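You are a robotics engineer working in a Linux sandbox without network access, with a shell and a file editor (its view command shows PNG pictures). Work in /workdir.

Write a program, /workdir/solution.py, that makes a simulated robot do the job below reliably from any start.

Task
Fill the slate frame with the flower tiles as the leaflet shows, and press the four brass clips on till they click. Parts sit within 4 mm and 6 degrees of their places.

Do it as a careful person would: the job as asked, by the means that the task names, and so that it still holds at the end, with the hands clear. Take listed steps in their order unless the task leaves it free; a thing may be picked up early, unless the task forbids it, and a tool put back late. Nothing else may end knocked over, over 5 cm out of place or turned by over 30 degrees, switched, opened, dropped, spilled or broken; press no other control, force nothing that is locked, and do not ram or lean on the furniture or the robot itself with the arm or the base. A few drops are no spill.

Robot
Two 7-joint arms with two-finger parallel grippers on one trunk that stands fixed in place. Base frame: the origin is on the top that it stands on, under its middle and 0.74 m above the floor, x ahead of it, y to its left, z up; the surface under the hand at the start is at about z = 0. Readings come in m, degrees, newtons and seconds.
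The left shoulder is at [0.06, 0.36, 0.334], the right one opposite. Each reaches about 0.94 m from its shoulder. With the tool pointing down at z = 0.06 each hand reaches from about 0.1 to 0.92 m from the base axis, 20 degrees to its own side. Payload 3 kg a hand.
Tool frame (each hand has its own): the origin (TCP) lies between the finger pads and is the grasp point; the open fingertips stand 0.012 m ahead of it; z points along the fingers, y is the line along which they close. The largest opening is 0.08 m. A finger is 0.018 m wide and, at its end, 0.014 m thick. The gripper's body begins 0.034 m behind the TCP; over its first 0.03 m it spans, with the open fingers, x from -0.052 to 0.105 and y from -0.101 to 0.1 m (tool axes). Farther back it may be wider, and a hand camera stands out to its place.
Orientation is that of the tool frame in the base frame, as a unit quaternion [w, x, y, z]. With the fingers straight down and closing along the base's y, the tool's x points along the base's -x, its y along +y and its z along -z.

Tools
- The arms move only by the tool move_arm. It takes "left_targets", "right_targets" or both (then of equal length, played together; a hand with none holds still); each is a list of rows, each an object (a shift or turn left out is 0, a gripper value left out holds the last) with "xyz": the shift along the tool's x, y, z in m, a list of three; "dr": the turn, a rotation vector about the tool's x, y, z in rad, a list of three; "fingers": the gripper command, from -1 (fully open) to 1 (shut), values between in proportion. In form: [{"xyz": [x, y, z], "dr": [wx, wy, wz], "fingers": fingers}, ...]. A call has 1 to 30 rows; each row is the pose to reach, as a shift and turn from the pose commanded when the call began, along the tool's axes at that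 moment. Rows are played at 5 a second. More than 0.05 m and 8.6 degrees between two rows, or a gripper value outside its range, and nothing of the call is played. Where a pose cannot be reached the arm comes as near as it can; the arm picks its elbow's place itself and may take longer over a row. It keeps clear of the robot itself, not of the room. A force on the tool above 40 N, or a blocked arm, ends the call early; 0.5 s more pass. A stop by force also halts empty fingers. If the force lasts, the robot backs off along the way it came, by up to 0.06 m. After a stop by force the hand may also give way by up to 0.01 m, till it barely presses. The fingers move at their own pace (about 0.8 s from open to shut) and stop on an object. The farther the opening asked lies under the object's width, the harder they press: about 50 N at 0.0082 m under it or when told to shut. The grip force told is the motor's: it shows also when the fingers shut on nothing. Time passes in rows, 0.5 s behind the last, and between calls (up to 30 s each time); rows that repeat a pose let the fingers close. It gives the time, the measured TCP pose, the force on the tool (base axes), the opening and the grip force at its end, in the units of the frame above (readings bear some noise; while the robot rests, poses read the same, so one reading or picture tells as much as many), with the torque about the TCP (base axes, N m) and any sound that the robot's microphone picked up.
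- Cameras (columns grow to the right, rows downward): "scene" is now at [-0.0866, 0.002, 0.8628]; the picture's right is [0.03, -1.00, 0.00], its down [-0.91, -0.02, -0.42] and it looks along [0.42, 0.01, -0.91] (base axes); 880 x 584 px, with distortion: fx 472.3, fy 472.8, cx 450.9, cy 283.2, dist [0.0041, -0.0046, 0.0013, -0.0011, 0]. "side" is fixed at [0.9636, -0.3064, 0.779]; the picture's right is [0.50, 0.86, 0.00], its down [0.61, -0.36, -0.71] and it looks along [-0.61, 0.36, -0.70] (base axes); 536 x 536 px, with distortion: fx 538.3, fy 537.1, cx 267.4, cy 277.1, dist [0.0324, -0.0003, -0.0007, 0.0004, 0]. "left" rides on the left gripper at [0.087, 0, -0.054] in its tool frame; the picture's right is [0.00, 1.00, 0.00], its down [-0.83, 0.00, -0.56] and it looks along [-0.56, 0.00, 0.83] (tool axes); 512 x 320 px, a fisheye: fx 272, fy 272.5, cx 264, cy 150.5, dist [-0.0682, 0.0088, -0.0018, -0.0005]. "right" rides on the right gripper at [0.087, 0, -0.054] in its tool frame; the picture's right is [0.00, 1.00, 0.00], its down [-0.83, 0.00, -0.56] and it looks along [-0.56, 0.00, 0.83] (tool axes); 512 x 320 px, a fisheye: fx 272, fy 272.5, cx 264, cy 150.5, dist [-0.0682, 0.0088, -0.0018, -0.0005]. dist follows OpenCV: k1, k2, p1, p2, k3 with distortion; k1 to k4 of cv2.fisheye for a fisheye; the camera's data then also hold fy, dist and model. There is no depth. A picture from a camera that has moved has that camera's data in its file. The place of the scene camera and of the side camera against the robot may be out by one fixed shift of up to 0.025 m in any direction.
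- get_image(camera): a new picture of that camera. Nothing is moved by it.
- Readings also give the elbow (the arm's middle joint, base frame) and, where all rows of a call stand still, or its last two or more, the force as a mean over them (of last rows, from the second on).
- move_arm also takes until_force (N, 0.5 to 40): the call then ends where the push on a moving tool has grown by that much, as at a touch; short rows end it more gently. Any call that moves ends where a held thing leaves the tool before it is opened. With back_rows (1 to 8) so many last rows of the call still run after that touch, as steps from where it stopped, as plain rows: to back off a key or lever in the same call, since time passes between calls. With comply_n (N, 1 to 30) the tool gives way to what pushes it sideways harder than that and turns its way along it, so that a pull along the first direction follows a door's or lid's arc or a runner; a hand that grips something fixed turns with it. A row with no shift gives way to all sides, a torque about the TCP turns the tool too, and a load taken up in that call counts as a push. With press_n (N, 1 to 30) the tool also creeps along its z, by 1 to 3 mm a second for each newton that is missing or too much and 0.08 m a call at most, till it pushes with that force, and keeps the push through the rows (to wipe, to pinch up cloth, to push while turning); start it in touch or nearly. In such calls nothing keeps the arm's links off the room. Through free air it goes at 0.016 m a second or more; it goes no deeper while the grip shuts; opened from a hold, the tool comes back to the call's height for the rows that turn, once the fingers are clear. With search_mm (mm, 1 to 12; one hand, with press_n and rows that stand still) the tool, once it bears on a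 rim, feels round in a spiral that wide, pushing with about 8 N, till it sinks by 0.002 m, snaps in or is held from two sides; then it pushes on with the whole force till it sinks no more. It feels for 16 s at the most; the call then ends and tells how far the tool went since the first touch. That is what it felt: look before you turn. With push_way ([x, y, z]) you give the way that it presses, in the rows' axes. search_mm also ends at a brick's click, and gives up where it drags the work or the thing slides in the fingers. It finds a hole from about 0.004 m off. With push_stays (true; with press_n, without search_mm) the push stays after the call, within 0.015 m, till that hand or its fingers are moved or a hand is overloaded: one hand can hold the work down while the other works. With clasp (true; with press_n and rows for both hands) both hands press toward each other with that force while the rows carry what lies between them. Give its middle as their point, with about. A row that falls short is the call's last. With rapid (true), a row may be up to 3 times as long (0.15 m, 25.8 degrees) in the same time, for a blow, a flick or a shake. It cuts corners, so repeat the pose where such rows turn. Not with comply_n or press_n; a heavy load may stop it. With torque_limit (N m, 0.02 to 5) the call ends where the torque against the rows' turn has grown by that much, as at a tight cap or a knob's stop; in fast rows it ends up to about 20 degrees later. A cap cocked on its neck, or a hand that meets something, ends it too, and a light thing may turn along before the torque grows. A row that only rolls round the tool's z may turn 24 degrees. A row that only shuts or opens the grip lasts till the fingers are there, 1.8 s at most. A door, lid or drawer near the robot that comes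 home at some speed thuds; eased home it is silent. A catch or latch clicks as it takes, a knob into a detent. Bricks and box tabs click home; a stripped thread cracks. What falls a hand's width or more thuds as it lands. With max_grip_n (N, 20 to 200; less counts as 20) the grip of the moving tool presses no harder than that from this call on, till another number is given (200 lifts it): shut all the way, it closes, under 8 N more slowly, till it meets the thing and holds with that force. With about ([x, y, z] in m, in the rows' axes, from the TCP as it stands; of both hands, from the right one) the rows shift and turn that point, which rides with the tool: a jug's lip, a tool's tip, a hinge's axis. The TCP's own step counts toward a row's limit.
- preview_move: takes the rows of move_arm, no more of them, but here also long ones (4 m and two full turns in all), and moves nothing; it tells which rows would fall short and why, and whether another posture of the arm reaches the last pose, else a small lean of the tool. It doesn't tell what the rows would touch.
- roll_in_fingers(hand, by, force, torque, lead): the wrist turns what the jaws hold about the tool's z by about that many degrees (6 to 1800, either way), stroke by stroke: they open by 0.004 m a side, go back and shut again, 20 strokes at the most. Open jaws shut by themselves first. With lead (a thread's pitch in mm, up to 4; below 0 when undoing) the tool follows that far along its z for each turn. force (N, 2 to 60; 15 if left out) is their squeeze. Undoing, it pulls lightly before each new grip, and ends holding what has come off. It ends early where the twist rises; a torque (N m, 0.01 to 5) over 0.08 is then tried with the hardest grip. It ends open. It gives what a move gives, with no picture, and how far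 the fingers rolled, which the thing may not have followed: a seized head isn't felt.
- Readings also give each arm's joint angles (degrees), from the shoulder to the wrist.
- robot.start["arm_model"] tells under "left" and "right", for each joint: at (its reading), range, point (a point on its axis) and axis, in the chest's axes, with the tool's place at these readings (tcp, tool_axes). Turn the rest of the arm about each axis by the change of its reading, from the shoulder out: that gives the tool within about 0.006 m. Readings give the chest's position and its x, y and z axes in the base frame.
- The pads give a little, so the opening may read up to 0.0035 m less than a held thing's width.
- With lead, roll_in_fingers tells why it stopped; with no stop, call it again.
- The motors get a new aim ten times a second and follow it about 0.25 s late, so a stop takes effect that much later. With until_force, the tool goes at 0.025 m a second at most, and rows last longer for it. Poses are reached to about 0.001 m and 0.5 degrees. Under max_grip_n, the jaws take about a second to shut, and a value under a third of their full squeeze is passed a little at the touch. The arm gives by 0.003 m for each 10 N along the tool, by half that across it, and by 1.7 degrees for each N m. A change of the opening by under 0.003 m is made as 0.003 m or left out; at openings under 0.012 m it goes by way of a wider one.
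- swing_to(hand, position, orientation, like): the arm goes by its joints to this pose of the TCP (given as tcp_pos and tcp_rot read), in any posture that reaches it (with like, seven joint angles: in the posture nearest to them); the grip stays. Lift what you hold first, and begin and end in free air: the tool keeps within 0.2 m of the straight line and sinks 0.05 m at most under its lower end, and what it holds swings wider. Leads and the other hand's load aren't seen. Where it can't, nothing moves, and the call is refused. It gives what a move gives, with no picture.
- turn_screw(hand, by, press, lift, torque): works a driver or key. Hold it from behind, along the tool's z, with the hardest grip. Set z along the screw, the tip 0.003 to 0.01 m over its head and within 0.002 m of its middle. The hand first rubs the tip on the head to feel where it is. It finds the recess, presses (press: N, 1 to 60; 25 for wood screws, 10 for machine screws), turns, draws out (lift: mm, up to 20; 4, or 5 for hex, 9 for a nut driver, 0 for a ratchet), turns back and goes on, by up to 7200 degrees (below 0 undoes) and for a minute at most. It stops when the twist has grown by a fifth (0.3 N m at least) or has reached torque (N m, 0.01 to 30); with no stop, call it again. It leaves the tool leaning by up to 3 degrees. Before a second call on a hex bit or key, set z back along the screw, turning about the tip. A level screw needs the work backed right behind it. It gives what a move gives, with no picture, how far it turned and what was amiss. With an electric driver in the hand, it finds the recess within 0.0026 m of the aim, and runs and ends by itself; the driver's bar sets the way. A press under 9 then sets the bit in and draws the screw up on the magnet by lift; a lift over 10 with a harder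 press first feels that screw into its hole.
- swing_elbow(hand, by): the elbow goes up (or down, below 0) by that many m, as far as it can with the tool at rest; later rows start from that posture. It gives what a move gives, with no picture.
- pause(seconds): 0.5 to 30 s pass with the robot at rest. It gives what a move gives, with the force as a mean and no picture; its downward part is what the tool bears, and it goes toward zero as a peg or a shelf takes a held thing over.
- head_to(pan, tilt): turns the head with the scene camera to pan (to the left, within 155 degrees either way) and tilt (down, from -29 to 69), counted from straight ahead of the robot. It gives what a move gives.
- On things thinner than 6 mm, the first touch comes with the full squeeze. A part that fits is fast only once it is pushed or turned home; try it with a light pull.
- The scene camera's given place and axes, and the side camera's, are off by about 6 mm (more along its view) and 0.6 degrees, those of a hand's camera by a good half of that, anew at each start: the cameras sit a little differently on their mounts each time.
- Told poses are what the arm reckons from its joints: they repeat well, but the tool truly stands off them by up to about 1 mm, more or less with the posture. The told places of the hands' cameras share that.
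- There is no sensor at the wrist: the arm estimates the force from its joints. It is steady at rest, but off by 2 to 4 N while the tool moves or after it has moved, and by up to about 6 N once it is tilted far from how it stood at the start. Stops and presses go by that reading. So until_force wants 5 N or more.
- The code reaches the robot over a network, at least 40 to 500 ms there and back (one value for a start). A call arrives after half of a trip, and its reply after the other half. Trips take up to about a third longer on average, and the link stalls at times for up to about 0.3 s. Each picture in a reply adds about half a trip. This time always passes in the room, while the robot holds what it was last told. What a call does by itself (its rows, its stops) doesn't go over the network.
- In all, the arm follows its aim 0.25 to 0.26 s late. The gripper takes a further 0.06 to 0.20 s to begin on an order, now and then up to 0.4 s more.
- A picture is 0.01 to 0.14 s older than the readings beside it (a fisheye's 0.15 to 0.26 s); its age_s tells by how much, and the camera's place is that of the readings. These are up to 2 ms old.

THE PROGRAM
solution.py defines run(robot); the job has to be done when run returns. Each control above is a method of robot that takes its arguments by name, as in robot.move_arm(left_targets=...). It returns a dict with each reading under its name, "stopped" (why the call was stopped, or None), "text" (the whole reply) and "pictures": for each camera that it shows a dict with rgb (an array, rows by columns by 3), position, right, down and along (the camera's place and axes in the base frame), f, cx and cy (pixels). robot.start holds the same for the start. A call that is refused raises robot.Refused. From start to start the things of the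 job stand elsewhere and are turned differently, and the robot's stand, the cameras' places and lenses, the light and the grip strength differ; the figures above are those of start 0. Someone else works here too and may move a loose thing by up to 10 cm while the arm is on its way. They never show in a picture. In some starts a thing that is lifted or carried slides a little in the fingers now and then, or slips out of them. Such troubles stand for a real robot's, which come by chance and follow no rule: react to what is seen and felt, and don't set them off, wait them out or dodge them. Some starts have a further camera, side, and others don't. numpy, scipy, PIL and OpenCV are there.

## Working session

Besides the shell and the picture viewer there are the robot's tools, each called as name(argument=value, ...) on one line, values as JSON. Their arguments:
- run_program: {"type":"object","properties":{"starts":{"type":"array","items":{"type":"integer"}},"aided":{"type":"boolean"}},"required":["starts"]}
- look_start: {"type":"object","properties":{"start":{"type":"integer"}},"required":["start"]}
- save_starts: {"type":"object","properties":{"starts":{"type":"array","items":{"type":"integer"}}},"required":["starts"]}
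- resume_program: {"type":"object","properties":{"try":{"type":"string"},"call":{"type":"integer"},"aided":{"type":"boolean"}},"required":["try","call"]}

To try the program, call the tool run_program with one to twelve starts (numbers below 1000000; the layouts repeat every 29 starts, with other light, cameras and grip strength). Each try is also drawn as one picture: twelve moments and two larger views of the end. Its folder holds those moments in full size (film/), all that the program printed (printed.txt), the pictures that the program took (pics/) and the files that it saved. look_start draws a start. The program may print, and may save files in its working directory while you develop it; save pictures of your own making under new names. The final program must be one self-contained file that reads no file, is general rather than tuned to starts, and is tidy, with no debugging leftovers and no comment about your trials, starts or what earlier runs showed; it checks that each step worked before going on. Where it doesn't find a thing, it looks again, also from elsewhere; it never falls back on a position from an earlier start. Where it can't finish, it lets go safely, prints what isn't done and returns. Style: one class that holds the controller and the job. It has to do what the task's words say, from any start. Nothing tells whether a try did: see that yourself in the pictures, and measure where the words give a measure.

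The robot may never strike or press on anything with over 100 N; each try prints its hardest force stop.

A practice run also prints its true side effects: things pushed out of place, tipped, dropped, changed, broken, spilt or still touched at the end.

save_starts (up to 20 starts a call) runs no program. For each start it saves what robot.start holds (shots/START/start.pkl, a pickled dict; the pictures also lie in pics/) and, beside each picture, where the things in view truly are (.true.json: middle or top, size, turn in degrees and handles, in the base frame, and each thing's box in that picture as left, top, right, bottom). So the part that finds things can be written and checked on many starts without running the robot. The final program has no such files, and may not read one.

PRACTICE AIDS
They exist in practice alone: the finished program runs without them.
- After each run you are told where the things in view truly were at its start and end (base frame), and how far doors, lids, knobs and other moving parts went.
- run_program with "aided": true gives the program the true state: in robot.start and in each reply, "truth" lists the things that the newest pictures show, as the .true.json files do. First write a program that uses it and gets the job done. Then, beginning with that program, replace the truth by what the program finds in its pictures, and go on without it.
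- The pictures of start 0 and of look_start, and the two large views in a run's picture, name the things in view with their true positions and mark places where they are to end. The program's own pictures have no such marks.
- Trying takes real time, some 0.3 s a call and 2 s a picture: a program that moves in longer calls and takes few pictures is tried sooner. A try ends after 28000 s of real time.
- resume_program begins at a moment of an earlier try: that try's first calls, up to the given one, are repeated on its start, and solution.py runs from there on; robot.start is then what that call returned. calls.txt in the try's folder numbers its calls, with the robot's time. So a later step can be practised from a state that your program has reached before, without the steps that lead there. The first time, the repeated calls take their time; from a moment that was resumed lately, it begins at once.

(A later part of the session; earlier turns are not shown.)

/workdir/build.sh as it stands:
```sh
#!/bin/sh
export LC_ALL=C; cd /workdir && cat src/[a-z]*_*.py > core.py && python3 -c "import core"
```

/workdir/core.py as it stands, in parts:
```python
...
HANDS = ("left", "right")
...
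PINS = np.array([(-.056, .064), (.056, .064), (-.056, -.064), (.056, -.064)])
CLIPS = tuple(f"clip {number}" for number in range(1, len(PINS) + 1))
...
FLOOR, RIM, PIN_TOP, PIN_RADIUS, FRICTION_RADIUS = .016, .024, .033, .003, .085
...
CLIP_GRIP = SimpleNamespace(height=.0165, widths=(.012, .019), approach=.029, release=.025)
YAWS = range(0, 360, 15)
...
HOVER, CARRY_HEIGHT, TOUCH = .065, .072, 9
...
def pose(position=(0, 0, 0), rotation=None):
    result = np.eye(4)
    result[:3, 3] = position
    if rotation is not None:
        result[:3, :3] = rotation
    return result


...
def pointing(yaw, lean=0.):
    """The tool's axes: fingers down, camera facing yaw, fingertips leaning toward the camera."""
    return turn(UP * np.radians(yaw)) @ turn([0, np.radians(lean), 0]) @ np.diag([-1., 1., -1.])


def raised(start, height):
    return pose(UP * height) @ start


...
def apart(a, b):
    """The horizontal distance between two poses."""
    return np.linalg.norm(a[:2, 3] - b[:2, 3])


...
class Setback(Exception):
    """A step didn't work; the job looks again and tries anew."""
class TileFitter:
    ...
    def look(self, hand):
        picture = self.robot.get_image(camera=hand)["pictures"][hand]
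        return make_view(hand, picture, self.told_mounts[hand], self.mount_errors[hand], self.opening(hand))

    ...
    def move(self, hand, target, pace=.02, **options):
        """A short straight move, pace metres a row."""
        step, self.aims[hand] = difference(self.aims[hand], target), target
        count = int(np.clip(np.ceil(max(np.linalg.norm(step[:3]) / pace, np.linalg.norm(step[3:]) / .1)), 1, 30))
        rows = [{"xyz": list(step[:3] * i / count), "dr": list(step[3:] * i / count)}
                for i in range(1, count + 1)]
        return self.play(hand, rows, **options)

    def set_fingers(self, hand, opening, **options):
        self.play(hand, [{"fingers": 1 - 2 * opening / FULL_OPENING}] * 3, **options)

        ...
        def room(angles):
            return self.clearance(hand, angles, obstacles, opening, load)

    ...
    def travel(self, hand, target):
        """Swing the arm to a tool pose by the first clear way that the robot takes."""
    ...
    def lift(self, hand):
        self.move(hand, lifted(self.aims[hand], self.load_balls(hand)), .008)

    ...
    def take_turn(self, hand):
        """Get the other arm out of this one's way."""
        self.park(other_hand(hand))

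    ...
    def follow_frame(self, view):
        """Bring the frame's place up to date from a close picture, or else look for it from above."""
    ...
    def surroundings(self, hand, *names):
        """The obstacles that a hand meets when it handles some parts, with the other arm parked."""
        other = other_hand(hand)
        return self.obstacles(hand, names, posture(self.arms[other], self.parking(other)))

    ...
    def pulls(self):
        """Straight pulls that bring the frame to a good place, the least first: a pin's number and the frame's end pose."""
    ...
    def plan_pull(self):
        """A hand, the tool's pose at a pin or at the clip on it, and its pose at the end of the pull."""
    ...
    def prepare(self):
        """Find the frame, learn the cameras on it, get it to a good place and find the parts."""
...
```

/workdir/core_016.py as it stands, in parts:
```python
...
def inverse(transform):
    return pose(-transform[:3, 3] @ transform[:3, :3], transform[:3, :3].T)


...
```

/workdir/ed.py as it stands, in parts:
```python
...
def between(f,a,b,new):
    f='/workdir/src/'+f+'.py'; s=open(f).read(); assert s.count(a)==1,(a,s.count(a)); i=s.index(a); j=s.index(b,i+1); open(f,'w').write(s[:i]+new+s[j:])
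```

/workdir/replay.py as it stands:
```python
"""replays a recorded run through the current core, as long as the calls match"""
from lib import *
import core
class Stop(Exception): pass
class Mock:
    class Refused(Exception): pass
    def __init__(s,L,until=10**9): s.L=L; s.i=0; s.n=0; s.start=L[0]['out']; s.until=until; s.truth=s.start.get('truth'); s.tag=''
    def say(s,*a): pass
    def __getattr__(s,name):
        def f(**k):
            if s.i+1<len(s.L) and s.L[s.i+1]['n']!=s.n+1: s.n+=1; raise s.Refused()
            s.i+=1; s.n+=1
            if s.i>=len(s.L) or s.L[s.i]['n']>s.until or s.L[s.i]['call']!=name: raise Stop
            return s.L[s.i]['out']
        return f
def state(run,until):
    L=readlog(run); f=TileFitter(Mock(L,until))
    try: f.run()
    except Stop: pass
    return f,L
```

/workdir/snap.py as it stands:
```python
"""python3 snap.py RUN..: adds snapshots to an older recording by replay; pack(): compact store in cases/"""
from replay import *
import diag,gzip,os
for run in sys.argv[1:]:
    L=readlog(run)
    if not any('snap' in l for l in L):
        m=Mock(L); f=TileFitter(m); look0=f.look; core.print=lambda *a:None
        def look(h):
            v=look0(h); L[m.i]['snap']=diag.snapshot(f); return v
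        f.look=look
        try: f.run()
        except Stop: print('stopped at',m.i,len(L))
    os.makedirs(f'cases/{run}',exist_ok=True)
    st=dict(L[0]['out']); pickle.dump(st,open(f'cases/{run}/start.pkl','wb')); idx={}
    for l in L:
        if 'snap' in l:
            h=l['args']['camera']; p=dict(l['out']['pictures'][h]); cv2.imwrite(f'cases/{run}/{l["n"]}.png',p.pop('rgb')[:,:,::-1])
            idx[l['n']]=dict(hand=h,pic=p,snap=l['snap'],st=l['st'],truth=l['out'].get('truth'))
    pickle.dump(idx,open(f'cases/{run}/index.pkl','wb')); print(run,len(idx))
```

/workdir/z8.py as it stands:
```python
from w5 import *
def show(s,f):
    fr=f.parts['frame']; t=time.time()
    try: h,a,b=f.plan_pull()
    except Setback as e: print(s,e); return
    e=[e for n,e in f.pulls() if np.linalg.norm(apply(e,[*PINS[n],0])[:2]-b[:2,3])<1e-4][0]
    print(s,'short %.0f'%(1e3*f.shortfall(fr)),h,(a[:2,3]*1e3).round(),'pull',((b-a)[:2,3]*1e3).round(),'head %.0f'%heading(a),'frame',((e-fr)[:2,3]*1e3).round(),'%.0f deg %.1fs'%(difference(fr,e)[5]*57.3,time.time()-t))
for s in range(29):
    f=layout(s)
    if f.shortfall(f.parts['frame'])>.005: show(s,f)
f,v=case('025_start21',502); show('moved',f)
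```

```bash
cd /workdir && python3 - <<'E'
from ed import *
between('f_job','    def plan_pull(self):','    def prepare(self):','''    def plan_pull(self):
        """A hand, the tool's pose at a pin or at the clip on it, and its pose at the end of the pull."""
        frame, opening = self.parts["frame"], CLIP_GRIP.approach
        for number, end in self.pulls()[:25]:
            name, grip, options = CLIPS[number], pose([*PINS[number], RIM + CLIP_GRIP.height]), []
            for hand in HANDS:
                here, there = (self.surroundings(hand, *names) for names in ([name], ["frame", *self.fitted]))
                for yaw in YAWS[::2]:
                    tools = [pose((place @ grip)[:3, 3], pointing(yaw)) for place in (frame, end)]
                    ease = min(self.ease(hand, tools[0], here, opening), self.ease(hand, tools[1], there, opening))
                    across = abs(tools[0][:3, 1] @ (tools[1] - tools[0])[:3, 3]) / apart(*tools)
                    options += [(min(ease, .003) * (1 + across) + ease / 100, hand, tools)] * bool(ease > .001)
            if options:
                _, hand, tools = max(options, key=lambda option: option[0])
                return hand, *(raised(tool, -.0025 * (name not in self.fitted)) for tool in tools)
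        raise Setback("it can't be pulled to a better place")

    def pull_frame(self):
        """Take the frame by a pin and slide it to where both the hands and the frame have room."""
        self.drags += 1
        hand, start, end = self.plan_pull()
        frame = self.parts["frame"]
        self.take_turn(hand)
        self.set_fingers(hand, CLIP_GRIP.approach)
        self.travel(hand, raised(start, HOVER))
        self.follow_frame(self.look(hand))
        start = self.parts["frame"] @ inverse(frame) @ start
        self.move(hand, raised(start, .02), .005, until_force=TOUCH)
        self.move(hand, start, .002, until_force=TOUCH + 3)
        self.set_fingers(hand, 0.)
        if not .002 < self.opening(hand) < CLIP_GRIP.widths[1]:
            raise Setback("the grasp missed the pin")
        self.move(hand, end, .0025, until_force=32)
        self.set_fingers(hand, CLIP_GRIP.approach)
        self.lift(hand)

''')
E
cat ed.py; ./build.sh; grep -n "def prepare" core.py; sed -i 's/show(.moved.,f)/f.load=None; show("moved",f)/' z8.py; python3 z8.py 2>&1 | cut -c1-200
```

```text
def sub(f,a,b):
    f='/workdir/src/'+f+'.py'; s=open(f).read(); assert s.count(a)==1,(f,a[:50],s.count(a)); open(f,'w').write(s.replace(a,b))
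def between(f,a,b,new):
    f='/workdir/src/'+f+'.py'; s=open(f).read(); assert s.count(a)==1,(a,s.count(a)); i=s.index(a); j=s.index(b,i+1); open(f,'w').write(s[:i]+new+s[j:])
1346:    def prepare(self):
8 short 22 right [ 332. -151.] pull [28. 16.] head 120 frame [27. 17.] -1 deg 0.3s
10 short 28 left [291. -87.] pull [34. 34.] head 150 frame [34. 33.] 1 deg 0.3s
13 short 25 left [280. -42.] pull [ 34. -34.] head -150 frame [ 33. -34.] 0 deg 0.3s
14 short 25 right [ 311. -117.] pull [39. 10.] head -60 frame [35. 16.] -4 deg 0.3s
21 short 45 left [263. -71.] pull [54. 54.] head -30 frame [51. 56.] -2 deg 0.3s
22 short 39 right [ 323. -168.] pull [ 46. -12.] head 90 frame [ 47. -11.] -1 deg 0.3s
24 short 55 left [267. -11.] pull [66. 38.] head -60 frame [61. 44.] -5 deg 0.3s
moved short 59 left [ 312. -213.] pull [66. 38.] head -120 frame [68. 30.] 6 deg 0.3s
```

```bash
cd /workdir && cp wrapper.py solution.py && cat wrapper.py diag.py rec.py | head -150
```

```text
import sys; sys.path.insert(0,'/workdir')
import importlib, traceback, builtins, time
import core; importlib.reload(core)
from rec import Rec
import diag
def run(robot):
    r=Rec(robot); f=core.TileFitter(r); core.print=lambda *a:(r.say('PRINT',*a),builtins.print(*a))
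    diag.attach(f,r)
    try: f.run()
    except Exception: r.say(traceback.format_exc()); print(traceback.format_exc()[-600:])
    finally: r.save()
"""dev only: logs estimates against the truth"""
import numpy as np, core, time
from core import *
U=np.array([1e3]*3+[57.3]*3)
def true_pose(t):
    n=t['name'].split()[0]
    if n in CELLS:
        mid=(OUTLINES[n].min(0)+OUTLINES[n].max(0))/2
        return level([*t['centre'][:2],t['centre'][2]-t['size'][2]/2],t['yaw'])@pose([*-mid,0])
    return level([*t['centre'][:2],t['centre'][2]-t['size'][2]/2],t['yaw'])
def err(r,name,p):
    T=[t for t in (r.truth or []) if {'frame':'slate'}.get(name,kind_of(name)) in t['name']]
    if not T: return ''
    t=min(T,key=lambda t:apart(true_pose(t),p)); g=true_pose(t)
    return 'ERR %s dyaw %.1f tilt %.0f/%d'%(((p[:3,3]-g[:3,3])*1e3).round(1),0 if 'clip' in name else (yaw_of(p)-yaw_of(g)+180)%360-180,tilt_of(p),t['tilt'])
def attach(f,r):
    np.set_printoptions(precision=2,suppress=True,linewidth=200)
    fit0=core.fit; last={}
    def fit(*a,**k):
        last['r']=fit0(*a,**k); return last['r']
    core.fit=fit
    def wrap(n,after):
        g=getattr(f,n)
        def h(*a,**k):
            r.tag=n; t=time.process_time()
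            try: return g(*a,**k)
            finally:
                try: r.say('#',n,'%.1fs'%(time.process_time()-t),after(*a,**k))
                except Exception as e: r.say('#',n,'diag',repr(e))
        setattr(f,n,h)
    wrap('survey',lambda names:'foot %.3f\n'%f.leaflet[0,3]+'\n'.join('#   %s %s %s'%(n,(f.parts[n][:3,3]*1e3).round(0),err(r,n,f.parts[n])) if n in f.parts else '#   %s MISSING'%n for n in names))
    wrap('calibrate',lambda h:'%s sup %.2f mount %s %s'%(h,last['r'].support,f.mount_errors[h]*U,err(r,'frame',f.parts['frame'])))
    wrap('follow_frame',lambda v:'sup %.2f doubt %s at %s %.2f %s'%(last['r'].support,(last['r'].doubt*U)[[0,1,5]],f.parts['frame'][:2,3]*1e3,yaw_of(f.parts['frame']),err(r,'frame',f.parts['frame'])))
    wrap('find_again',lambda n,v:'%s lastsup %.2f %s'%(n,last['r'].support,err(r,n,f.parts[n])))
    def ld(*a):
        l=f.load; d=difference(inverse(pose(UP*grip_of(l.name).height,pointing(heading(inverse(l.held))))),l.held)
        return '%s sup %.2f held %s head %.1f tilt %.1f %s'%(l.name,last['r'].support,l.held[:3,3]*1e3,heading(inverse(l.held)),180-tilt_of(l.held),err(r,l.name,f.tool(l.hand)@l.held))
    wrap('watch_load',ld); wrap('take',ld)
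    wrap('plan',lambda n:n); wrap('free_spot',lambda *a:'')
    look0=f.look
    def look(h):
        v=look0(h); r.log[-1]['snap']=snapshot(f); return v
    f.look=look
def snapshot(f):
    import copy,traceback
    d=copy.deepcopy({k:getattr(f,k) for k in ('mount_errors','aims','woods','leaflet','parts','fitted','load','frame_axis')})
    d['stack']=[x.name for x in traceback.extract_stack() if x.filename.endswith('core.py')]
    return d
import pickle,numpy as np
class Rec:
    """records every call; dev only"""
    def __init__(s,robot):
        s.r=robot; s.start=robot.start; s.Refused=robot.Refused; s.log=[]; s.st=dict(robot.start); s.tag=''; s.truth=robot.start.get('truth'); s.txt=open('trace.txt','w'); s.n=0
        s.log.append(dict(call='start',out=dict(robot.start),tag='',n=0))
    def say(s,*a):
        print(*a,file=s.txt,flush=True)
    def __getattr__(s,name):
        def f(**k):
            s.n+=1
            try: o=getattr(s.r,name)(**k)
            except s.Refused as e:
                s.say(s.n,name,'REFUSED',str(e)[:200]); raise
            if o.get('truth'): s.truth=o['truth']
            if name=='get_image': s.say('pic',s.n)
            if name not in('get_image','preview_move'):
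                s.st.update(o)
                h=k.get('hand') or ('left' if 'left_targets' in k else 'right')
                extra=[l for l in o['text'].split('\n') if not l.startswith(('time_s','left_','right_','chest','head','left joints','right joints','truth'))]
                s.say(s.n,o['time_s'],name[:5],h[0],o[h+'_tcp_pos'],'F',o[h+'_contact_force'],'w',o[h+'_grip_width'],o[h+'_grasp_force'],{a:b for a,b in k.items() if a not in('left_targets','right_targets','hand','position','orientation','like')} or '',' | '.join(extra)[:300])
            s.log.append(dict(call=name,args=k,out=o,tag=s.tag,n=s.n,st={a:b for a,b in s.st.items() if a not in('pictures','truth','text','arm_model')}))
            return o
        return f
    def save(s):
        import gzip
        pickle.dump(s.log,gzip.open('rec.pkl.gz','wb',1))
```

run_program(starts=[24,8,21], aided=true)

```text
start 24: the program ran to its end; ended at 4034 s after 1888 calls; force stops 3, the hardest at 41 N; side effects: none; picture: runs/026_start24/film.png
truly, at the start (base frame, m): slate frame middle [0.206, -0.07, 0.026], turned -87.0 degrees; green flower tile middle [0.182, -0.394, 0.022], turned -80.0 degrees; yellow flower tile middle [0.427, 0.126, 0.026], turned 94.0 degrees; blue flower tile middle [0.363, -0.274, 0.028], turned 0.0 degrees; pink flower tile middle [0.263, 0.306, 0.026], turned -145.0 degrees; red flower tile middle [0.261, -0.278, 0.026], turned -110.0 degrees; teal flower tile middle [0.424, 0.308, 0.028], turned 145.0 degrees; orange flower tile middle [0.165, 0.145, 0.014], turned -66.0 degrees; purple flower tile middle [0.423, -0.403, 0.028], turned 85.0 degrees; brass clip middle [0.509, 0.041, 0.02], turned 59.0 degrees; brass clip middle [0.418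, -0.031, 0.02], turned 15.0 degrees; brass clip middle [0.505, -0.213, 0.02], turned -47.0 degrees; brass clip middle [0.459, -0.266, 0.02], turned 18.0 degrees; tile panel leaflet middle [0.652, -0.07, 0.133], turned -90.0 degrees; panel ware board middle [0.375, -0.07, 0.006], turned -90.0 degrees; rubber stamp middle [0.848, -0.26, 0.179], turned -90.0 degrees
truly, at the end (base frame, m): slate frame middle [0.306, 0.003, 0.027], turned -56.0 degrees; green flower tile middle [0.241, 0.057, 0.04], turned -56.0 degrees; yellow flower tile middle [0.272, 0.011, 0.04], turned -56.0 degrees; blue flower tile middle [0.301, -0.035, 0.043], turned -56.0 degrees; pink flower tile middle [0.33, -0.078, 0.043], turned -56.0 degrees; red flower tile middle [0.571, 0.032, 0.026], turned 175.0 degrees; teal flower tile middle [0.311, 0.037, 0.043], turned -56.0 degrees; orange flower tile middle [0.341, -0.009, 0.043], turned -56.0 degrees; purple flower tile middle [0.373, -0.049, 0.046], turned -56.0 degrees; brass clip middle [0.191, -0.083, 0.008], turned 103.0 degrees; brass clip middle [0.328, 0.086, 0.044], turned 121.0 degrees; brass clip middle [0.221, 0.014, 0.04], turned -175.0 degrees; brass clip middle [0.39, -0.007, 0.048], turned 133.0 degrees
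teal: it lies otherwise than was thought
green: the grasp missed
green: the fingers didn't get to it
green: the fingers didn't get to it
green: the fingers didn't get to it
green: the grasp missed
green: the grasp missed
clip 3: it didn't click
clip 3: it slipped out of the fingers
clip 3: the arm was stopped on its way
clip 3: it slipped out of the fingers
clip 3: it slipped out of the fingers
clip 3: it slipped out of the fingers
clip 3: it slipped out of the fingers
clip 3: it slipped out of the fingers
clip 3: the frame isn't where it was
clip 3: it didn't go in
clip 3: it didn't go in
clip 4: it wasn't found
clip 4: no hand has room to take it
clip 4: it wasn't found
clip 4: no hand has room to take it
clip 4: no hand has room to take it
pink: it isn't in its place
pink: it clings to a finger
pink: it didn't go in
pink: it clings to a finger
pink: it isn't where it was
clip 3: no hand has room to take it
clip 3: no hand has room to take it
clip 3: no hand has room to take it
clip 3: no hand has room to take it
clip 3: no hand has room to take it
clip 3: no hand has room to take it
clip 3: no hand has room to take it
clip 3: no hand has room to take it
clip 3: no hand has room to take it
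clip 3: no hand has room to take it
clip 4: it isn't in its place
clip 3: no hand has room to take it
clip 3: no hand has room to take it
clip 3: the grasp missed
clip 3: the arm was stopped on its way
clip 3: it lies otherwise than was thought
clip 3: the grasp missed
clip 3: the grasp missed
clip 3: the grasp missed
clip 3: the grasp missed
clip 3: the grasp missed
clip 4: no hand has room to take it
clip 4: no hand has room to take it
clip 4: no hand has room to take it
clip 4: no hand has room to take it
clip 4: no hand has room to take it
clip 4: no hand has room to take it
clip 4: no hand has room to take it
clip 4: no hand has room to take it
clip 4: no hand has room to take it
clip 4: no hand has room to take it
red: it isn't in its place
Not done: red, clip 3, clip 4

start 8: the program ran to its end; ended at 2645 s after 1343 calls; force stops 2, the hardest at 40 N; side effects: none; picture: runs/026_start8/film.png
truly, at the start (base frame, m): slate frame middle [0.263, -0.201, 0.027], turned 167.0 degrees; green flower tile middle [0.256, -0.528, 0.028], turned 141.0 degrees; yellow flower tile middle [0.369, 0.025, 0.026], turned -125.0 degrees; blue flower tile middle [0.363, -0.374, 0.028], turned 0.0 degrees; pink flower tile middle [0.219, 0.22, 0.026], turned 43.0 degrees; red flower tile middle [0.195, -0.364, 0.023], turned 62.0 degrees; teal flower tile middle [0.416, 0.186, 0.028], turned -157.0 degrees; orange flower tile middle [0.202, 0.073, 0.025], turned -72.0 degrees; purple flower tile middle [0.4, -0.551, 0.028], turned 150.0 degrees; brass clip middle [0.521, -0.302, 0.02], turned -166.0 degrees; brass clip middle [0.489, -0.071, 0.02], turned 132.0 degrees; brass clip middle [0.464, -0.374, 0.02], turned -175.0 degrees; brass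 clip middle [0.472, -0.194, 0.02], turned -30.0 degrees; tile panel leaflet middle [0.658, -0.117, 0.133], turned -91.0 degrees; panel ware board middle [0.375, -0.17, 0.006], turned -90.0 degrees; ink pad middle [0.888, -0.27, 0.147], turned 0.0 degrees
truly, at the end (base frame, m): slate frame middle [0.278, -0.159, 0.027], turned 161.0 degrees; green flower tile middle [0.362, -0.163, 0.044], turned 161.0 degrees; yellow flower tile middle [0.311, -0.145, 0.042], turned 161.0 degrees; blue flower tile middle [0.258, -0.127, 0.043], turned 161.0 degrees; pink flower tile middle [0.21, -0.11, 0.04], turned 161.0 degrees; red flower tile middle [0.347, -0.208, 0.042], turned 161.0 degrees; teal flower tile middle [0.295, -0.191, 0.043], turned 161.0 degrees; orange flower tile middle [0.243, -0.173, 0.041], turned 161.0 degrees; purple flower tile middle [0.193, -0.158, 0.042], turned 162.0 degrees; brass clip middle [0.246, -0.081, 0.043], turned -80.0 degrees; brass clip middle [0.352, -0.117, 0.045], turned -6.0 degrees; brass clip middle [0.204, -0.202, 0.043], turned -117.0 degrees; brass clip middle [0.31, -0.238, 0.044], turned 71.0 degrees
orange: the arm was stopped on its way
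orange: the frame isn't where it was
orange: it doesn't lie in its cell
orange: it doesn't lie in its cell
yellow: it didn't go in
yellow: it didn't go in
yellow: it didn't go in
yellow: it didn't go in
yellow: it didn't go in
yellow: it didn't go in
yellow: it didn't go in
yellow: it didn't go in
yellow: it didn't go in
yellow: it didn't go in
green: it doesn't lie in its cell
blue: it didn't go in
blue: it didn't go in
teal: it isn't in its place
purple: it isn't in its place
orange: it isn't in its place
blue: it isn't in its place
teal: no hand has room to take it
teal: the grasp missed
teal: it lies otherwise than was thought
teal: it lies otherwise than was thought
teal: it lies otherwise than was thought
purple: the fingers didn't get to it
orange: it lies otherwise than was thought
yellow: it didn't go in
All tiles and clips are fitted.

start 21: the program ran to its end; ended at 1153 s after 503 calls; force stops 1, the hardest at 40 N; side effects: none; picture: runs/026_start21/film.png
truly, at the start (base frame, m): slate frame middle [0.21, -0.138, 0.027], turned 3.0 degrees; green flower tile middle [0.262, -0.483, 0.028], turned 39.0 degrees; yellow flower tile middle [0.355, 0.04, 0.026], turned -126.0 degrees; blue flower tile middle [0.457, -0.167, 0.028], turned -133.0 degrees; pink flower tile middle [0.244, 0.208, 0.026], turned -170.0 degrees; red flower tile middle [0.225, -0.367, 0.026], turned 102.0 degrees; teal flower tile middle [0.376, 0.247, 0.028], turned 75.0 degrees; orange flower tile middle [0.162, 0.017, 0.019], turned -1.0 degrees; purple flower tile middle [0.457, -0.4, 0.028], turned -18.0 degrees; brass clip middle [0.493, -0.056, 0.02], turned -125.0 degrees; brass clip middle [0.476, 0.027, 0.02], turned -113.0 degrees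; brass clip middle [0.494, -0.249, 0.02], turned 60.0 degrees; brass clip middle [0.438, -0.277, 0.02], turned -91.0 degrees; tile panel leaflet middle [0.652, -0.138, 0.133], turned -90.0 degrees; panel ware board middle [0.356, -0.155, 0.006], turned -91.0 degrees; rubber stamp middle [0.848, -0.36, 0.179], turned -90.0 degrees
truly, at the end (base frame, m): slate frame middle [0.27, -0.173, 0.027], turned 20.0 degrees; green flower tile middle [0.203, -0.222, 0.042], turned 20.0 degrees; yellow flower tile middle [0.253, -0.205, 0.041], turned 20.0 degrees; blue flower tile middle [0.305, -0.186, 0.043], turned 20.0 degrees; pink flower tile middle [0.354, -0.169, 0.042], turned 20.0 degrees; red flower tile middle [0.187, -0.177, 0.04], turned 20.0 degrees; teal flower tile middle [0.235, -0.159, 0.042], turned 20.0 degrees; orange flower tile middle [0.287, -0.141, 0.042], turned 20.0 degrees; purple flower tile middle [0.337, -0.12, 0.044], turned 20.0 degrees; brass clip middle [0.239, -0.252, 0.043], turned 44.0 degrees; brass clip middle [0.301, -0.094, 0.044], turned 28.0 degrees; brass clip middle [0.344, -0.214, 0.045], turned -10.0 degrees; brass clip middle [0.196, -0.131, 0.043], turned -146.0 degrees
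blue: it didn't go in
All tiles and clips are fitted.
```

```bash
cd /workdir; for s in 24 8 21; do python3 snap.py 026_start$s >/dev/null 2>&1; done; ls cases; cat tr.sh mv.py; for s in 24 8 21; do echo == $s; python3 mv.py 026_start$s | cut -c1-160 | head -30; done
```

```text
025_start21
025_start24
025_start8
026_start21
026_start24
026_start8
#!/bin/sh
# tr.sh RUN pattern before after [nth]
f=$(ls -d /workdir/runs/$1*|head -1)/trace.txt
n=$(grep -n -- "$2" $f | sed -n "${5:-1}p" | cut -d: -f1)
sed -n "$((n-$3)),$((n+$4))p" $f | sed -e "s/, /,/g; s/  */ /g; s/'until_force'/uf/; s/stopped: //" | cut -c1-${W:-230}
"""python3 mv.py RUN_startS: when things moved (aided runs)"""
from lib import *
for run in sys.argv[1:]:
    last={}
    for n,c in index(run).items():
        ld=c['snap']['load']
        for t in c['truth'] or []:
            k=t['name'].split()[0]
            if k=='brass' or 'yaw' not in t: continue
            p=np.array(t['centre'])
            if k in last and np.linalg.norm(p-last[k][0])>(.004 if k in CELLS else .0015) and not (ld and ld.name==k) and not last[k][2]:
                print(run,k,'pics',last[k][1],n,((p-last[k][0])*1e3).round(),'yaw',last[k][3],t['yaw'],'tilt',t['tilt'],c['snap']['stack'][-3:])
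            last[k]=(p,n,bool(ld and ld.name==k),t['yaw'])
== 24
026_start24 slate pics 40 49 [67. 43.  1.] yaw -87.0 -93.0 tilt 1 ['survey', 'overview', 'gaze']
026_start24 green pics 40 49 [2. 5. 0.] yaw -80.0 -74.0 tilt 10 ['survey', 'overview', 'gaze']
026_start24 yellow pics 40 49 [18.  3.  0.] yaw 94.0 93.0 tilt 0 ['survey', 'overview', 'gaze']
026_start24 blue pics 40 49 [11.  4.  0.] yaw 0.0 -1.0 tilt 0 ['survey', 'overview', 'gaze']
026_start24 pink pics 40 49 [22.  6.  0.] yaw -145.0 -146.0 tilt 0 ['survey', 'overview', 'gaze']
026_start24 red pics 40 49 [10.  6.  0.] yaw -110.0 -111.0 tilt 0 ['survey', 'overview', 'gaze']
026_start24 teal pics 40 49 [22.  3.  0.] yaw 145.0 144.0 tilt 0 ['survey', 'overview', 'gaze']
026_start24 purple pics 40 49 [7. 3. 0.] yaw 85.0 84.0 tilt 0 ['survey', 'overview', 'gaze']
026_start24 panel pics 40 51 [15.  4.  0.] yaw -90.0 -91.0 tilt 0 ['survey', 'overview', 'gaze']
026_start24 green pics 265 277 [-2. -4.  0.] yaw -61.0 -52.0 tilt 11 ['<lambda>', 'fit_part', 'take']
026_start24 slate pics 458 473 [ 50. -25.   1.] yaw -93.0 -83.0 tilt 0 ['survey', 'overview', 'gaze']
026_start24 green pics 458 473 [ 38. -30.   2.] yaw -93.0 -82.0 tilt 0 ['survey', 'overview', 'gaze']
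026_start24 yellow pics 458 473 [ 46. -31.   1.] yaw -93.0 -83.0 tilt 0 ['survey', 'overview', 'gaze']
026_start24 blue pics 458 473 [ 56. -28.   2.] yaw -93.0 -83.0 tilt 0 ['survey', 'overview', 'gaze']
026_start24 pink pics 458 473 [ 66. -27.   1.] yaw -93.0 -83.0 tilt 0 ['survey', 'overview', 'gaze']
026_start24 red pics 458 473 [ 36. -22.   0.] yaw -93.0 -83.0 tilt 0 ['survey', 'overview', 'gaze']
026_start24 teal pics 458 473 [ 45. -21.   1.] yaw -93.0 -83.0 tilt 0 ['survey', 'overview', 'gaze']
026_start24 orange pics 458 473 [ 55. -20.   0.] yaw -93.0 -83.0 tilt 0 ['survey', 'overview', 'gaze']
026_start24 purple pics 458 473 [ 65. -20.   1.] yaw -93.0 -83.0 tilt 0 ['survey', 'overview', 'gaze']
026_start24 slate pics 490 499 [-98.  69.  -2.] yaw -83.0 -40.0 tilt 4 ['survey', 'overview', 'gaze']
026_start24 green pics 490 499 [-143.   26.   -8.] yaw -82.0 -41.0 tilt 4 ['survey', 'overview', 'gaze']
026_start24 yellow pics 490 499 [-107.   45.   -4.] yaw -83.0 -40.0 tilt 4 ['survey', 'overview', 'gaze']
026_start24 blue pics 490 499 [-74.  63.  -2.] yaw -83.0 -40.0 tilt 4 ['survey', 'overview', 'gaze']
026_start24 pink pics 490 499 [-42.  81.   2.] yaw -83.0 -40.0 tilt 4 ['survey', 'overview', 'gaze']
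026_start24 red pics 490 499 [-159.   56.   -5.] yaw -83.0 -40.0 tilt 4 ['survey', 'overview', 'gaze']
026_start24 teal pics 490 499 [-126.   75.   -3.] yaw -83.0 -40.0 tilt 4 ['survey', 'overview', 'gaze']
026_start24 orange pics 490 499 [-91.  94.   1.] yaw -83.0 -40.0 tilt 4 ['survey', 'overview', 'gaze']
026_start24 purple pics 490 499 [-59. 115.   3.] yaw -83.0 -40.0 tilt 4 ['survey', 'overview', 'gaze']
026_start24 slate pics 516 521 [-2.  1.  0.] yaw -40.0 -41.0 tilt 4 ['survey', 'overview', 'gaze']
026_start24 yellow pics 516 521 [-3.  3. -1.] yaw -40.0 -41.0 tilt 4 ['survey', 'overview', 'gaze']
== 8
026_start8 slate pics 35 45 [17. 18.  0.] yaw 167.0 163.0 tilt 1 ['survey', 'overview', 'gaze']
026_start8 slate pics 200 215 [ 0. 27.  0.] yaw 163.0 161.0 tilt 1 ['<lambda>', 'fit_part', 'take']
026_start8 red pics 200 215 [ 0. 34.  0.] yaw 162.0 160.0 tilt 1 ['<lambda>', 'fit_part', 'take']
026_start8 teal pics 200 215 [-3. 88.  0.] yaw 163.0 -179.0 tilt 1 ['<lambda>', 'fit_part', 'take']
026_start8 purple pics 200 215 [ 2. 35.  0.] yaw 162.0 160.0 tilt 1 ['<lambda>', 'fit_part', 'take']
026_start8 teal pics 366 375 [ 4. -3.  0.] yaw -179.0 -175.0 tilt 1 ['insist', '<lambda>', 'fit_part']
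026_start8 teal pics 429 445 [-8. -9.  0.] yaw -173.0 -172.0 tilt 1 ['<lambda>', 'fit_part', 'take']
026_start8 red pics 507 523 [-3. -7.  0.] yaw 161.0 170.0 tilt 1 ['<lambda>', 'fit_part', 'take']
026_start8 teal pics 507 523 [ -4. -14.   0.] yaw -173.0 -168.0 tilt 1 ['<lambda>', 'fit_part', 'take']
026_start8 teal pics 533 549 [-7. -8.  0.] yaw -168.0 -153.0 tilt 1 ['<lambda>', 'fit_part', 'take']
026_start8 teal pics 559 575 [-3. -5.  0.] yaw -153.0 -146.0 tilt 1 ['<lambda>', 'fit_part', 'take']
026_start8 teal pics 812 828 [ 2. -4.  0.] yaw -138.0 -134.0 tilt 1 ['<lambda>', 'fit_part', 'take']
026_start8 orange pics 812 828 [ 2. -5.  0.] yaw 171.0 170.0 tilt 2 ['<lambda>', 'fit_part', 'take']
026_start8 orange pics 838 854 [-3. -7.  0.] yaw 170.0 161.0 tilt 1 ['<lambda>', 'fit_part', 'take']
026_start8 teal pics 936 944 [-1.  4.  0.] yaw -131.0 -127.0 tilt 1 ['<lambda>', 'fit_part', 'take']
026_start8 blue pics 959 973 [ 5.  0. -4.] yaw 159.0 160.0 tilt 1 ['<lambda>', 'fit_part', 'take']
026_start8 orange pics 959 973 [23.  8.  4.] yaw 165.0 -108.0 tilt 29 ['<lambda>', 'fit_part', 'take']
026_start8 tile pics 959 973 [ 8. -7.  0.] yaw -91.0 -91.0 tilt 0 ['<lambda>', 'fit_part', 'take']
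026_start8 orange pics 986 988 [-10.   0.  -7.] yaw -108.0 -93.0 tilt 9 ['<lambda>', 'fit_part', 'insert']
026_start8 orange pics 988 996 [-22.   5.   2.] yaw -93.0 -87.0 tilt 18 ['insist', '<lambda>', 'fit_part']
026_start8 pink pics 1002 1010 [ 0. -1. -5.] yaw 158.0 161.0 tilt 1 ['<lambda>', 'fit_part', 'take']
026_start8 orange pics 1002 1010 [3. 3. 0.] yaw -87.0 -83.0 tilt 6 ['<lambda>', 'fit_part', 'take']
== 21
026_start21 slate pics 38 47 [ 50. -45.   0.] yaw 3.0 25.0 tilt 1 ['survey', 'overview', 'gaze']
026_start21 orange pics 38 47 [-2. -1. -5.] yaw -1.0 -4.0 tilt 0 ['survey', 'overview', 'gaze']
026_start21 panel pics 38 49 [2. 0. 0.] yaw -91.0 -91.0 tilt 0 ['survey', 'overview', 'gaze']
026_start21 slate pics 76 86 [10. 11.  0.] yaw 25.0 20.0 tilt 1 ['survey', 'overview', 'gaze']
```

View /workdir/runs/026_start24/film.png

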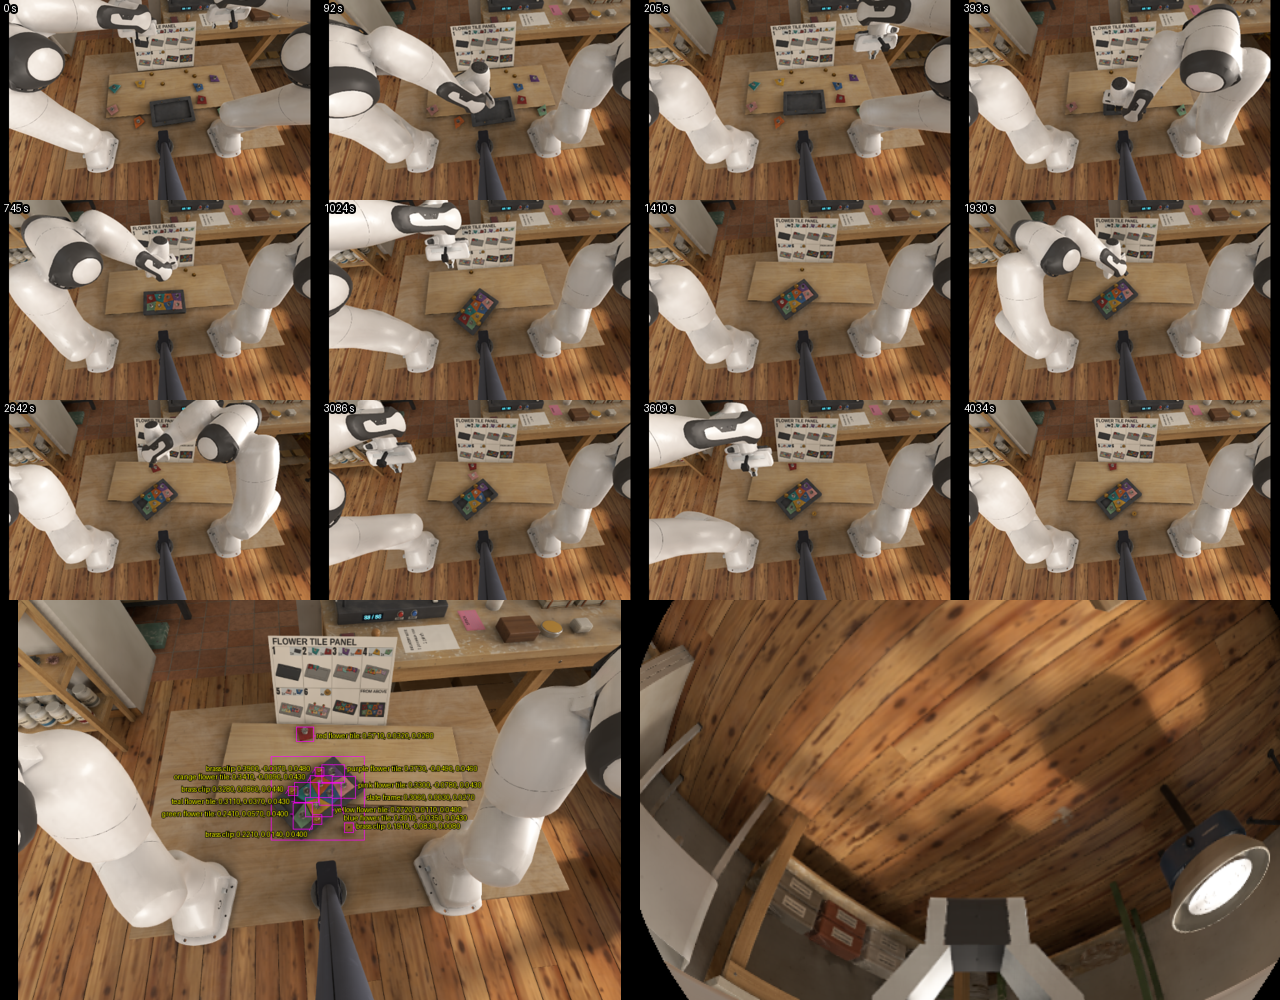

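```bash
cd /workdir && W=200 ./tr.sh 026_start24 "didn't click" 28 40
```

```text
pic 447
# find_again 0.1s clip 3 lastsup 1.00 ERR [-0.1 1.7 0. ] dyaw 0.0 tilt 0/0
448 806.2 move_ l [0.5163,-0.2108,0.0605] F [-0.9,-1.1,2.0] w 0.0291 0.1 {uf: 12} 
pic 449
# find_again 0.1s clip 3 lastsup 1.00 ERR [ 0.3 1.6 -0. ] dyaw 0.0 tilt 0/0
450 808.6 move_ l [0.5163,-0.2105,0.0282] F [-1.1,-0.8,3.7] w 0.0291 0.1 {uf: 12} 
451 810.2 move_ l [0.5164,-0.2104,0.0282] F [-0.8,-0.4,3.5] w 0.0159 42.1 
pic 452
453 813.1 move_ l [0.5163,-0.2105,0.1061] F [-1.8,0.1,1.3] w 0.0159 42.6 
# take 0.3s clip 3 sup 1.00 held [-0.92 0.66 16.2 ] head -15.1 tilt 0.0 ERR [ 0.4 -0.1 -0.1] dyaw 0.0 tilt 0/0
454 817.7 swing l [0.212,0.0342,0.1131] F [-0.3,-2.0,2.6] w 0.0159 41.7 
455 818.7 swing l [0.2122,0.0341,0.0883] F [-1.9,0.4,1.0] w 0.0159 41.9 
pic 456
# watch_load 0.0s clip 3 sup 1.00 held [-0.92 0.75 16.17] head -15.1 tilt 0.0 ERR [-0.4 -0.6 0.1] dyaw 0.0 tilt 1/1
# follow_frame 0.0s sup 1.00 doubt [0.17 0.19 0.11] at [272.21 -26. ] -92.90 ERR [-0.8 1. 1.5] dyaw 0.1 tilt 1/1
457 820.6 move_ l [0.2117,0.0337,0.0639] F [0.3,0.0,2.8] w 0.0159 42.2 {uf: 9} 
pic 458
# follow_frame 0.0s sup 1.00 doubt [0.26 0.35 0.14] at [272.27 -25.79] -92.87 ERR [-0.7 1.2 1.5] dyaw 0.1 tilt 1/1
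459 821.8 move_ l [0.2117,0.0339,0.064] F [0.3,-0.1,2.7] w 0.0159 41.8 {uf: 9} 
460 823.3 move_ l [0.2114,0.0339,0.0571] F [-1.4,-0.6,1.6] w 0.0159 41.7 {uf: 9} stopped in row 5 (left hand): the force on the tool changed by as much as was asked; the commanded pose now lies on the
gap clip 3 [ 0.1 -0.1 6.1] 0.006130525194323284
461 825.0 move_ l [0.2109,0.0328,0.0506] F [-2.9,-1.5,9.6] w 0.0159 41.1 {'press_n': 14} heard: snap
gap clip 3 [-0.4 -1.2 -0.4] -0.000370670312722865
462 826.2 move_ l [0.2109,0.0328,0.0506] F [-6.2,1.3,15.2] w 0.0159 42.4 
463 827.5 move_ l [0.211,0.0328,0.0505] F [-7.1,3.1,21.4] w 0.0159 42.1 
464 828.7 move_ l [0.211,0.0328,0.0505] F [-7.9,4.5,27.5] w 0.0159 41.8 
465 830.0 move_ l [0.211,0.0328,0.0505] F [-8.6,6.1,33.3] w 0.0159 41.7 
466 831.3 move_ l [0.2111,0.0328,0.0505] F [-2.8,3.8,14.3] w 0.0159 42.4 stops so far: 1,the hardest at 40 N | stopped in row 3 (left hand): the force on the tool passed its limit at 40 N (the reading
PRINT clip 3: it didn't click
467 833.3 move_ l [0.211,0.0336,0.1058] F [1.5,-2.1,-15.6] w 0.0159 41.8 stops so far: 1,the hardest at 40 N
# free_spot 0.2s 
469 834.7 swing l [0.2113,0.0331,0.1311] F [2.0,-1.6,-16.9] w 0.0159 41.8 stops so far: 1,the hardest at 40 N
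470 837.0 swing l [0.2719,0.0042,0.1397] F [-1.1,-1.8,1.4] w 0.0 32.5 stops so far: 1,the hardest at 40 N | stopped (left hand): the held thing left the tool; the commanded pose is now the measured on
PRINT clip 3: it slipped out of the fingers
471 838.3 move_ l [0.2711,0.0044,0.1388] F [-0.2,0.0,3.4] w 0.0 32.4 stops so far: 1,the hardest at 40 N
472 840.9 swing l [0.3696,0.3904,0.3004] F [-0.3,1.0,1.3] w 0.0 32.0 stops so far: 1,the hardest at 40 N
pic 473
474 843.0 swing l [0.3699,0.1296,0.3] F [-0.9,0.0,1.5] w 0.0 32.7 stops so far: 1,the hardest at 40 N
pic 475
476 848.5 swing l [-0.2041,0.6735,0.2605] F [-0.2,-1.1,1.3] w 0.0 32.0 stops so far: 1,the hardest at 40 N
477 850.4 move_ r [-0.2033,-0.6745,0.2602] F [-0.5,-1.1,0.4] w 0.0 24.4 stops so far: 1,the hardest at 40 N
478 854.7 swing r [0.3697,-0.3899,0.3002] F [-1.9,-1.1,-0.8] w 0.0 25.4 stops so far: 1,the hardest at 40 N
pic 479
480 856.8 swing r [0.3696,-0.1292,0.3004] F [-1.8,-0.2,-0.9] w 0.0 25.0 stops so far: 1,the hardest at 40 N
pic 481
# survey 1.3s foot 0.563
# clip 3 [ 393. -100. 36.] ERR [-0. -0.9 -1. ] dyaw 0.0 tilt 0/0
# clip 4 [382. 21. 12.] ERR [ 3.5 9.1 -25. ] dyaw 0.0 tilt 0/0
# plan 0.3s clip 3
plan clip 3 ('right',165,0) True
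483 860.1 move_ r [0.3694,-0.1301,0.3002] F [-1.0,-0.8,-1.4] w 0.0291 0.1 stops so far: 1,the hardest at 40 N
484 864.5 swing r [0.3934,-0.0996,0.1178] F [-0.3,-1.5,0.6] w 0.0291 0.0 stops so far: 1,the hardest at 40 N
pic 485
# find_again 0.2s clip 3 lastsup 0.89 ERR [-0.9 0.7 -1. ] dyaw 0.0 tilt 0/0
486 867.0 move_ r [0.3923,-0.0981,0.0848] F [-0.9,-2.3,-0.1] w 0.0291 0.1 {uf: 12} stops so far: 1,the hardest at 40 N
pic 487
# find_again 0.1s clip 3 lastsup 0.92 ERR [-1.4 0.5 -1. ] dyaw 0.0 tilt 0/0
488 869.4 move_ r [0.3919,-0.0982,0.0526] F [-0.3,-2.4,0.0] w 0.0291 0.1 {uf: 12} stops so far: 1,the hardest at 40 N
489 871.0 move_ r [0.3917,-0.0984,0.0522] F [-1.9,-1.4,0.0] w 0.0159 42.0 stops so far: 1,the hardest at 40 N
pic 490
491 873.3 move_ r [0.3889,-0.0994,0.1043] F [-3.7,1.1,-18.1] w 0.0159 42.1 stops so far: 1,the hardest at 40 N
# take 0.3s clip 3 sup 0.83 held [ 0.07 -0.33 16.2 ] head 165.1 tilt 0.3 ERR [-1.9 1.1 2.1] dyaw 0.0 tilt 1/17
492 875.7 swing r [0.2571,0.0205,0.1182] F [1.9,1.5,-12.6] w 0.0159 41.9 stops so far: 2,the hardest at 41 N | stopped (right hand): the force on the tool passed its limit at 41 N (the readings are fr
PRINT clip 3: the arm was stopped on its way
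493 876.5 move_ r [0.2564,0.02,0.1191] F [0.8,1.6,-14.9] w 0.0159 42.2 stops so far: 2,the hardest at 41 N
# free_spot 0.2s 
495 879.2 swing r [0.2975,0.0263,0.1252] F [-1.8,-0.3,-1.5] w 0.0 32.4 stops so far: 2,the hardest at 41 N | stopped (right hand): the held thing left the tool; the commanded pose is now the measured 
PRINT clip 3: it slipped out of the fingers
496 887.3 swing r [-0.2037,-0.6738,0.2601] F [-1.1,-1.2,0.1] w 0.0 32.6 stops so far: 2,the hardest at 41 N
```

```bash
cd /workdir
sed -i 's/stops so far: [0-9]*,the hardest at [0-9]* N//; s/XXXX//' /dev/null; python3 - <<'E'
s=open('/workdir/tr.sh').read()
s=s.replace("s/stopped: //\"","s/stopped: //; s/stops so far: [0-9]*,the hardest at [0-9]* N//; s/the force on the tool changed by as much as was asked.*/TOUCH/; s/the force on the tool passed its limit.*/LIMIT/\"")
open('/workdir/tr.sh','w').write(s)
E
W=170 ./tr.sh 026_start8 "arm was stopped" 26 22
```

```text
190 417.3 move_ l [0.4851,0.0185,0.0972] F [0.3,0.2,-3.0] w 0.0239 45.3 
# take 0.3s purple sup 0.97 held [-0.67 -0.5 24.3 ] head -60.0 tilt 0.2 ERR [ 0.7 -0.1 -0.1] dyaw -0.0 tilt 0/0
191 422.7 swing l [0.1888,-0.187,0.0958] F [-1.3,0.3,-1.2] w 0.0239 44.9 
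pic 192
# watch_load 0.0s purple sup 0.97 held [-0.44 -0.49 24.83] head -59.9 tilt 0.1 ERR [-0.7 -0.4 -0. ] dyaw 0.4 tilt 1/1
# follow_frame 0.0s sup 0.94 doubt [0.2 0.14 0.12] at [ 279.88 -182.72] 162.41 ERR [-0.1 0.3 1.5] dyaw -0.6 tilt 1/1
193 425.1 move_ l [0.1888,-0.1865,0.0636] F [-1.1,0.4,0.0] w 0.0239 44.7 {uf: 9} 
pic 194
# follow_frame 0.0s sup 0.97 doubt [0.24 0.15 0.14] at [ 279.94 -182.43] 162.41 ERR [-0.1 0.6 1.5] dyaw -0.6 tilt 1/1
195 426.3 move_ l [0.1888,-0.1866,0.0638] F [-1.1,0.4,0.0] w 0.0239 45.0 {uf: 9} 
196 428.7 move_ l [0.189,-0.1869,0.0499] F [-2.7,0.7,1.3] w 0.0239 44.7 {uf: 9} stopped in row 7 (left hand): TOUCH
gap purple [ 0.3 -0.6 -1.6] -0.0016242063258746914
197 430.2 move_ l [0.1891,-0.1869,0.0499] F [-2.5,0.8,1.1] w 0.036 0.1 
198 432.3 move_ l [0.1881,-0.1861,0.1147] F [-0.8,1.6,0.3] w 0.036 0.1 
199 434.0 move_ l [0.1881,-0.1863,0.1147] F [-0.8,1.6,0.5] w 0.0 34.6 
pic 200
# follow_frame 0.0s sup 1.00 doubt [0.18 0.15 0.12] at [ 279.75 -182.72] 162.41 ERR [-0.3 0.3 1.5] dyaw -0.6 tilt 1/1
seat purple 1.0 [-0.6 -0.1 0. -0. -0. 0. ]
201 swing_to REFUSED it found no way there; nothing moved
202 439.3 swing l [0.5011,0.5812,0.2034] F [0.0,0.6,-1.0] w 0.0 34.3 
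203 443.2 swing l [-0.2039,0.6742,0.2594] F [-0.3,2.9,0.7] w 0.0 34.6 
# plan 0.7s orange
plan orange ('right',240,0) False
205 445.4 move_ r [-0.2036,-0.6739,0.2601] F [0.6,-0.4,0.7] w 0.044 0.0 
206 450.6 swing r [0.1996,-0.1517,0.0704] F [-2.0,2.0,0.3] w 0.044 0.0  | stopped (right hand): LIMIT
# take diag AttributeError("'NoneType' object has no attribute 'name'")
PRINT orange: the arm was stopped on its way
207 451.9 move_ r [0.1997,-0.1521,0.0705] F [-2.8,0.9,0.4] w 0.044 0.1 
208 453.2 move_ r [0.223,-0.1391,0.0839] F [-4.1,1.1,0.6] w 0.044 0.0 
209 454.9 move_ r [0.2518,-0.124,0.1006] F [-2.5,0.6,1.8] w 0.044 0.1 
# plan 0.6s orange
plan orange ('right',270,0) False
211 457.0 move_ r [0.2516,-0.124,0.1005] F [-2.5,0.6,1.9] w 0.044 0.1 
212 459.1 swing r [0.252,-0.1235,0.1253] F [-1.2,0.5,0.5] w 0.044 0.1 
213 461.6 swing r [0.1816,0.071,0.121] F [0.7,-1.5,1.8] w 0.044 0.1 
214 462.7 swing r [0.182,0.0712,0.096] F [0.9,-1.8,2.0] w 0.044 0.0 
pic 215
# find_again 0.2s orange lastsup 0.98 ERR [3.2 0.9 2.9] dyaw -0.0 tilt 19/16
216 465.2 move_ r [0.1875,0.0728,0.0665] F [0.5,-1.1,0.8] w 0.044 0.0 {uf: 12} 
pic 217
# find_again 0.0s orange lastsup 0.99 ERR [3.1 0.9 2.3] dyaw 0.1 tilt 20/16
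218 467.7 move_ r [0.198,0.074,0.0351] F [1.4,-1.9,1.9] w 0.044 0.0 {uf: 12} 
219 469.4 move_ r [0.1978,0.0739,0.0351] F [1.0,-2.2,1.8] w 0.0264 45.0 
pic 220
221 472.2 move_ r [0.193,0.0731,0.1056] F [0.7,-2.3,0.1] w 0.0264 44.9 
# take 0.3s orange sup 0.84 held [ 3.33 -1.25 23.77] head -88.5 tilt 0.3 ERR [5.8 2.2 3.8] dyaw -1.4 tilt 21/17
# free_spot 0.1s 
223 476.6 swing r [0.4859,0.0175,0.0965] F [0.5,-0.8,0.6] w 0.0264 45.4 
224 478.7 move_ r [0.4864,0.0175,0.0607] F [0.7,-0.9,0.6] w 0.0264 45.3 {uf: 9} sed: couldn't edit /dev/null: not a regular file
```

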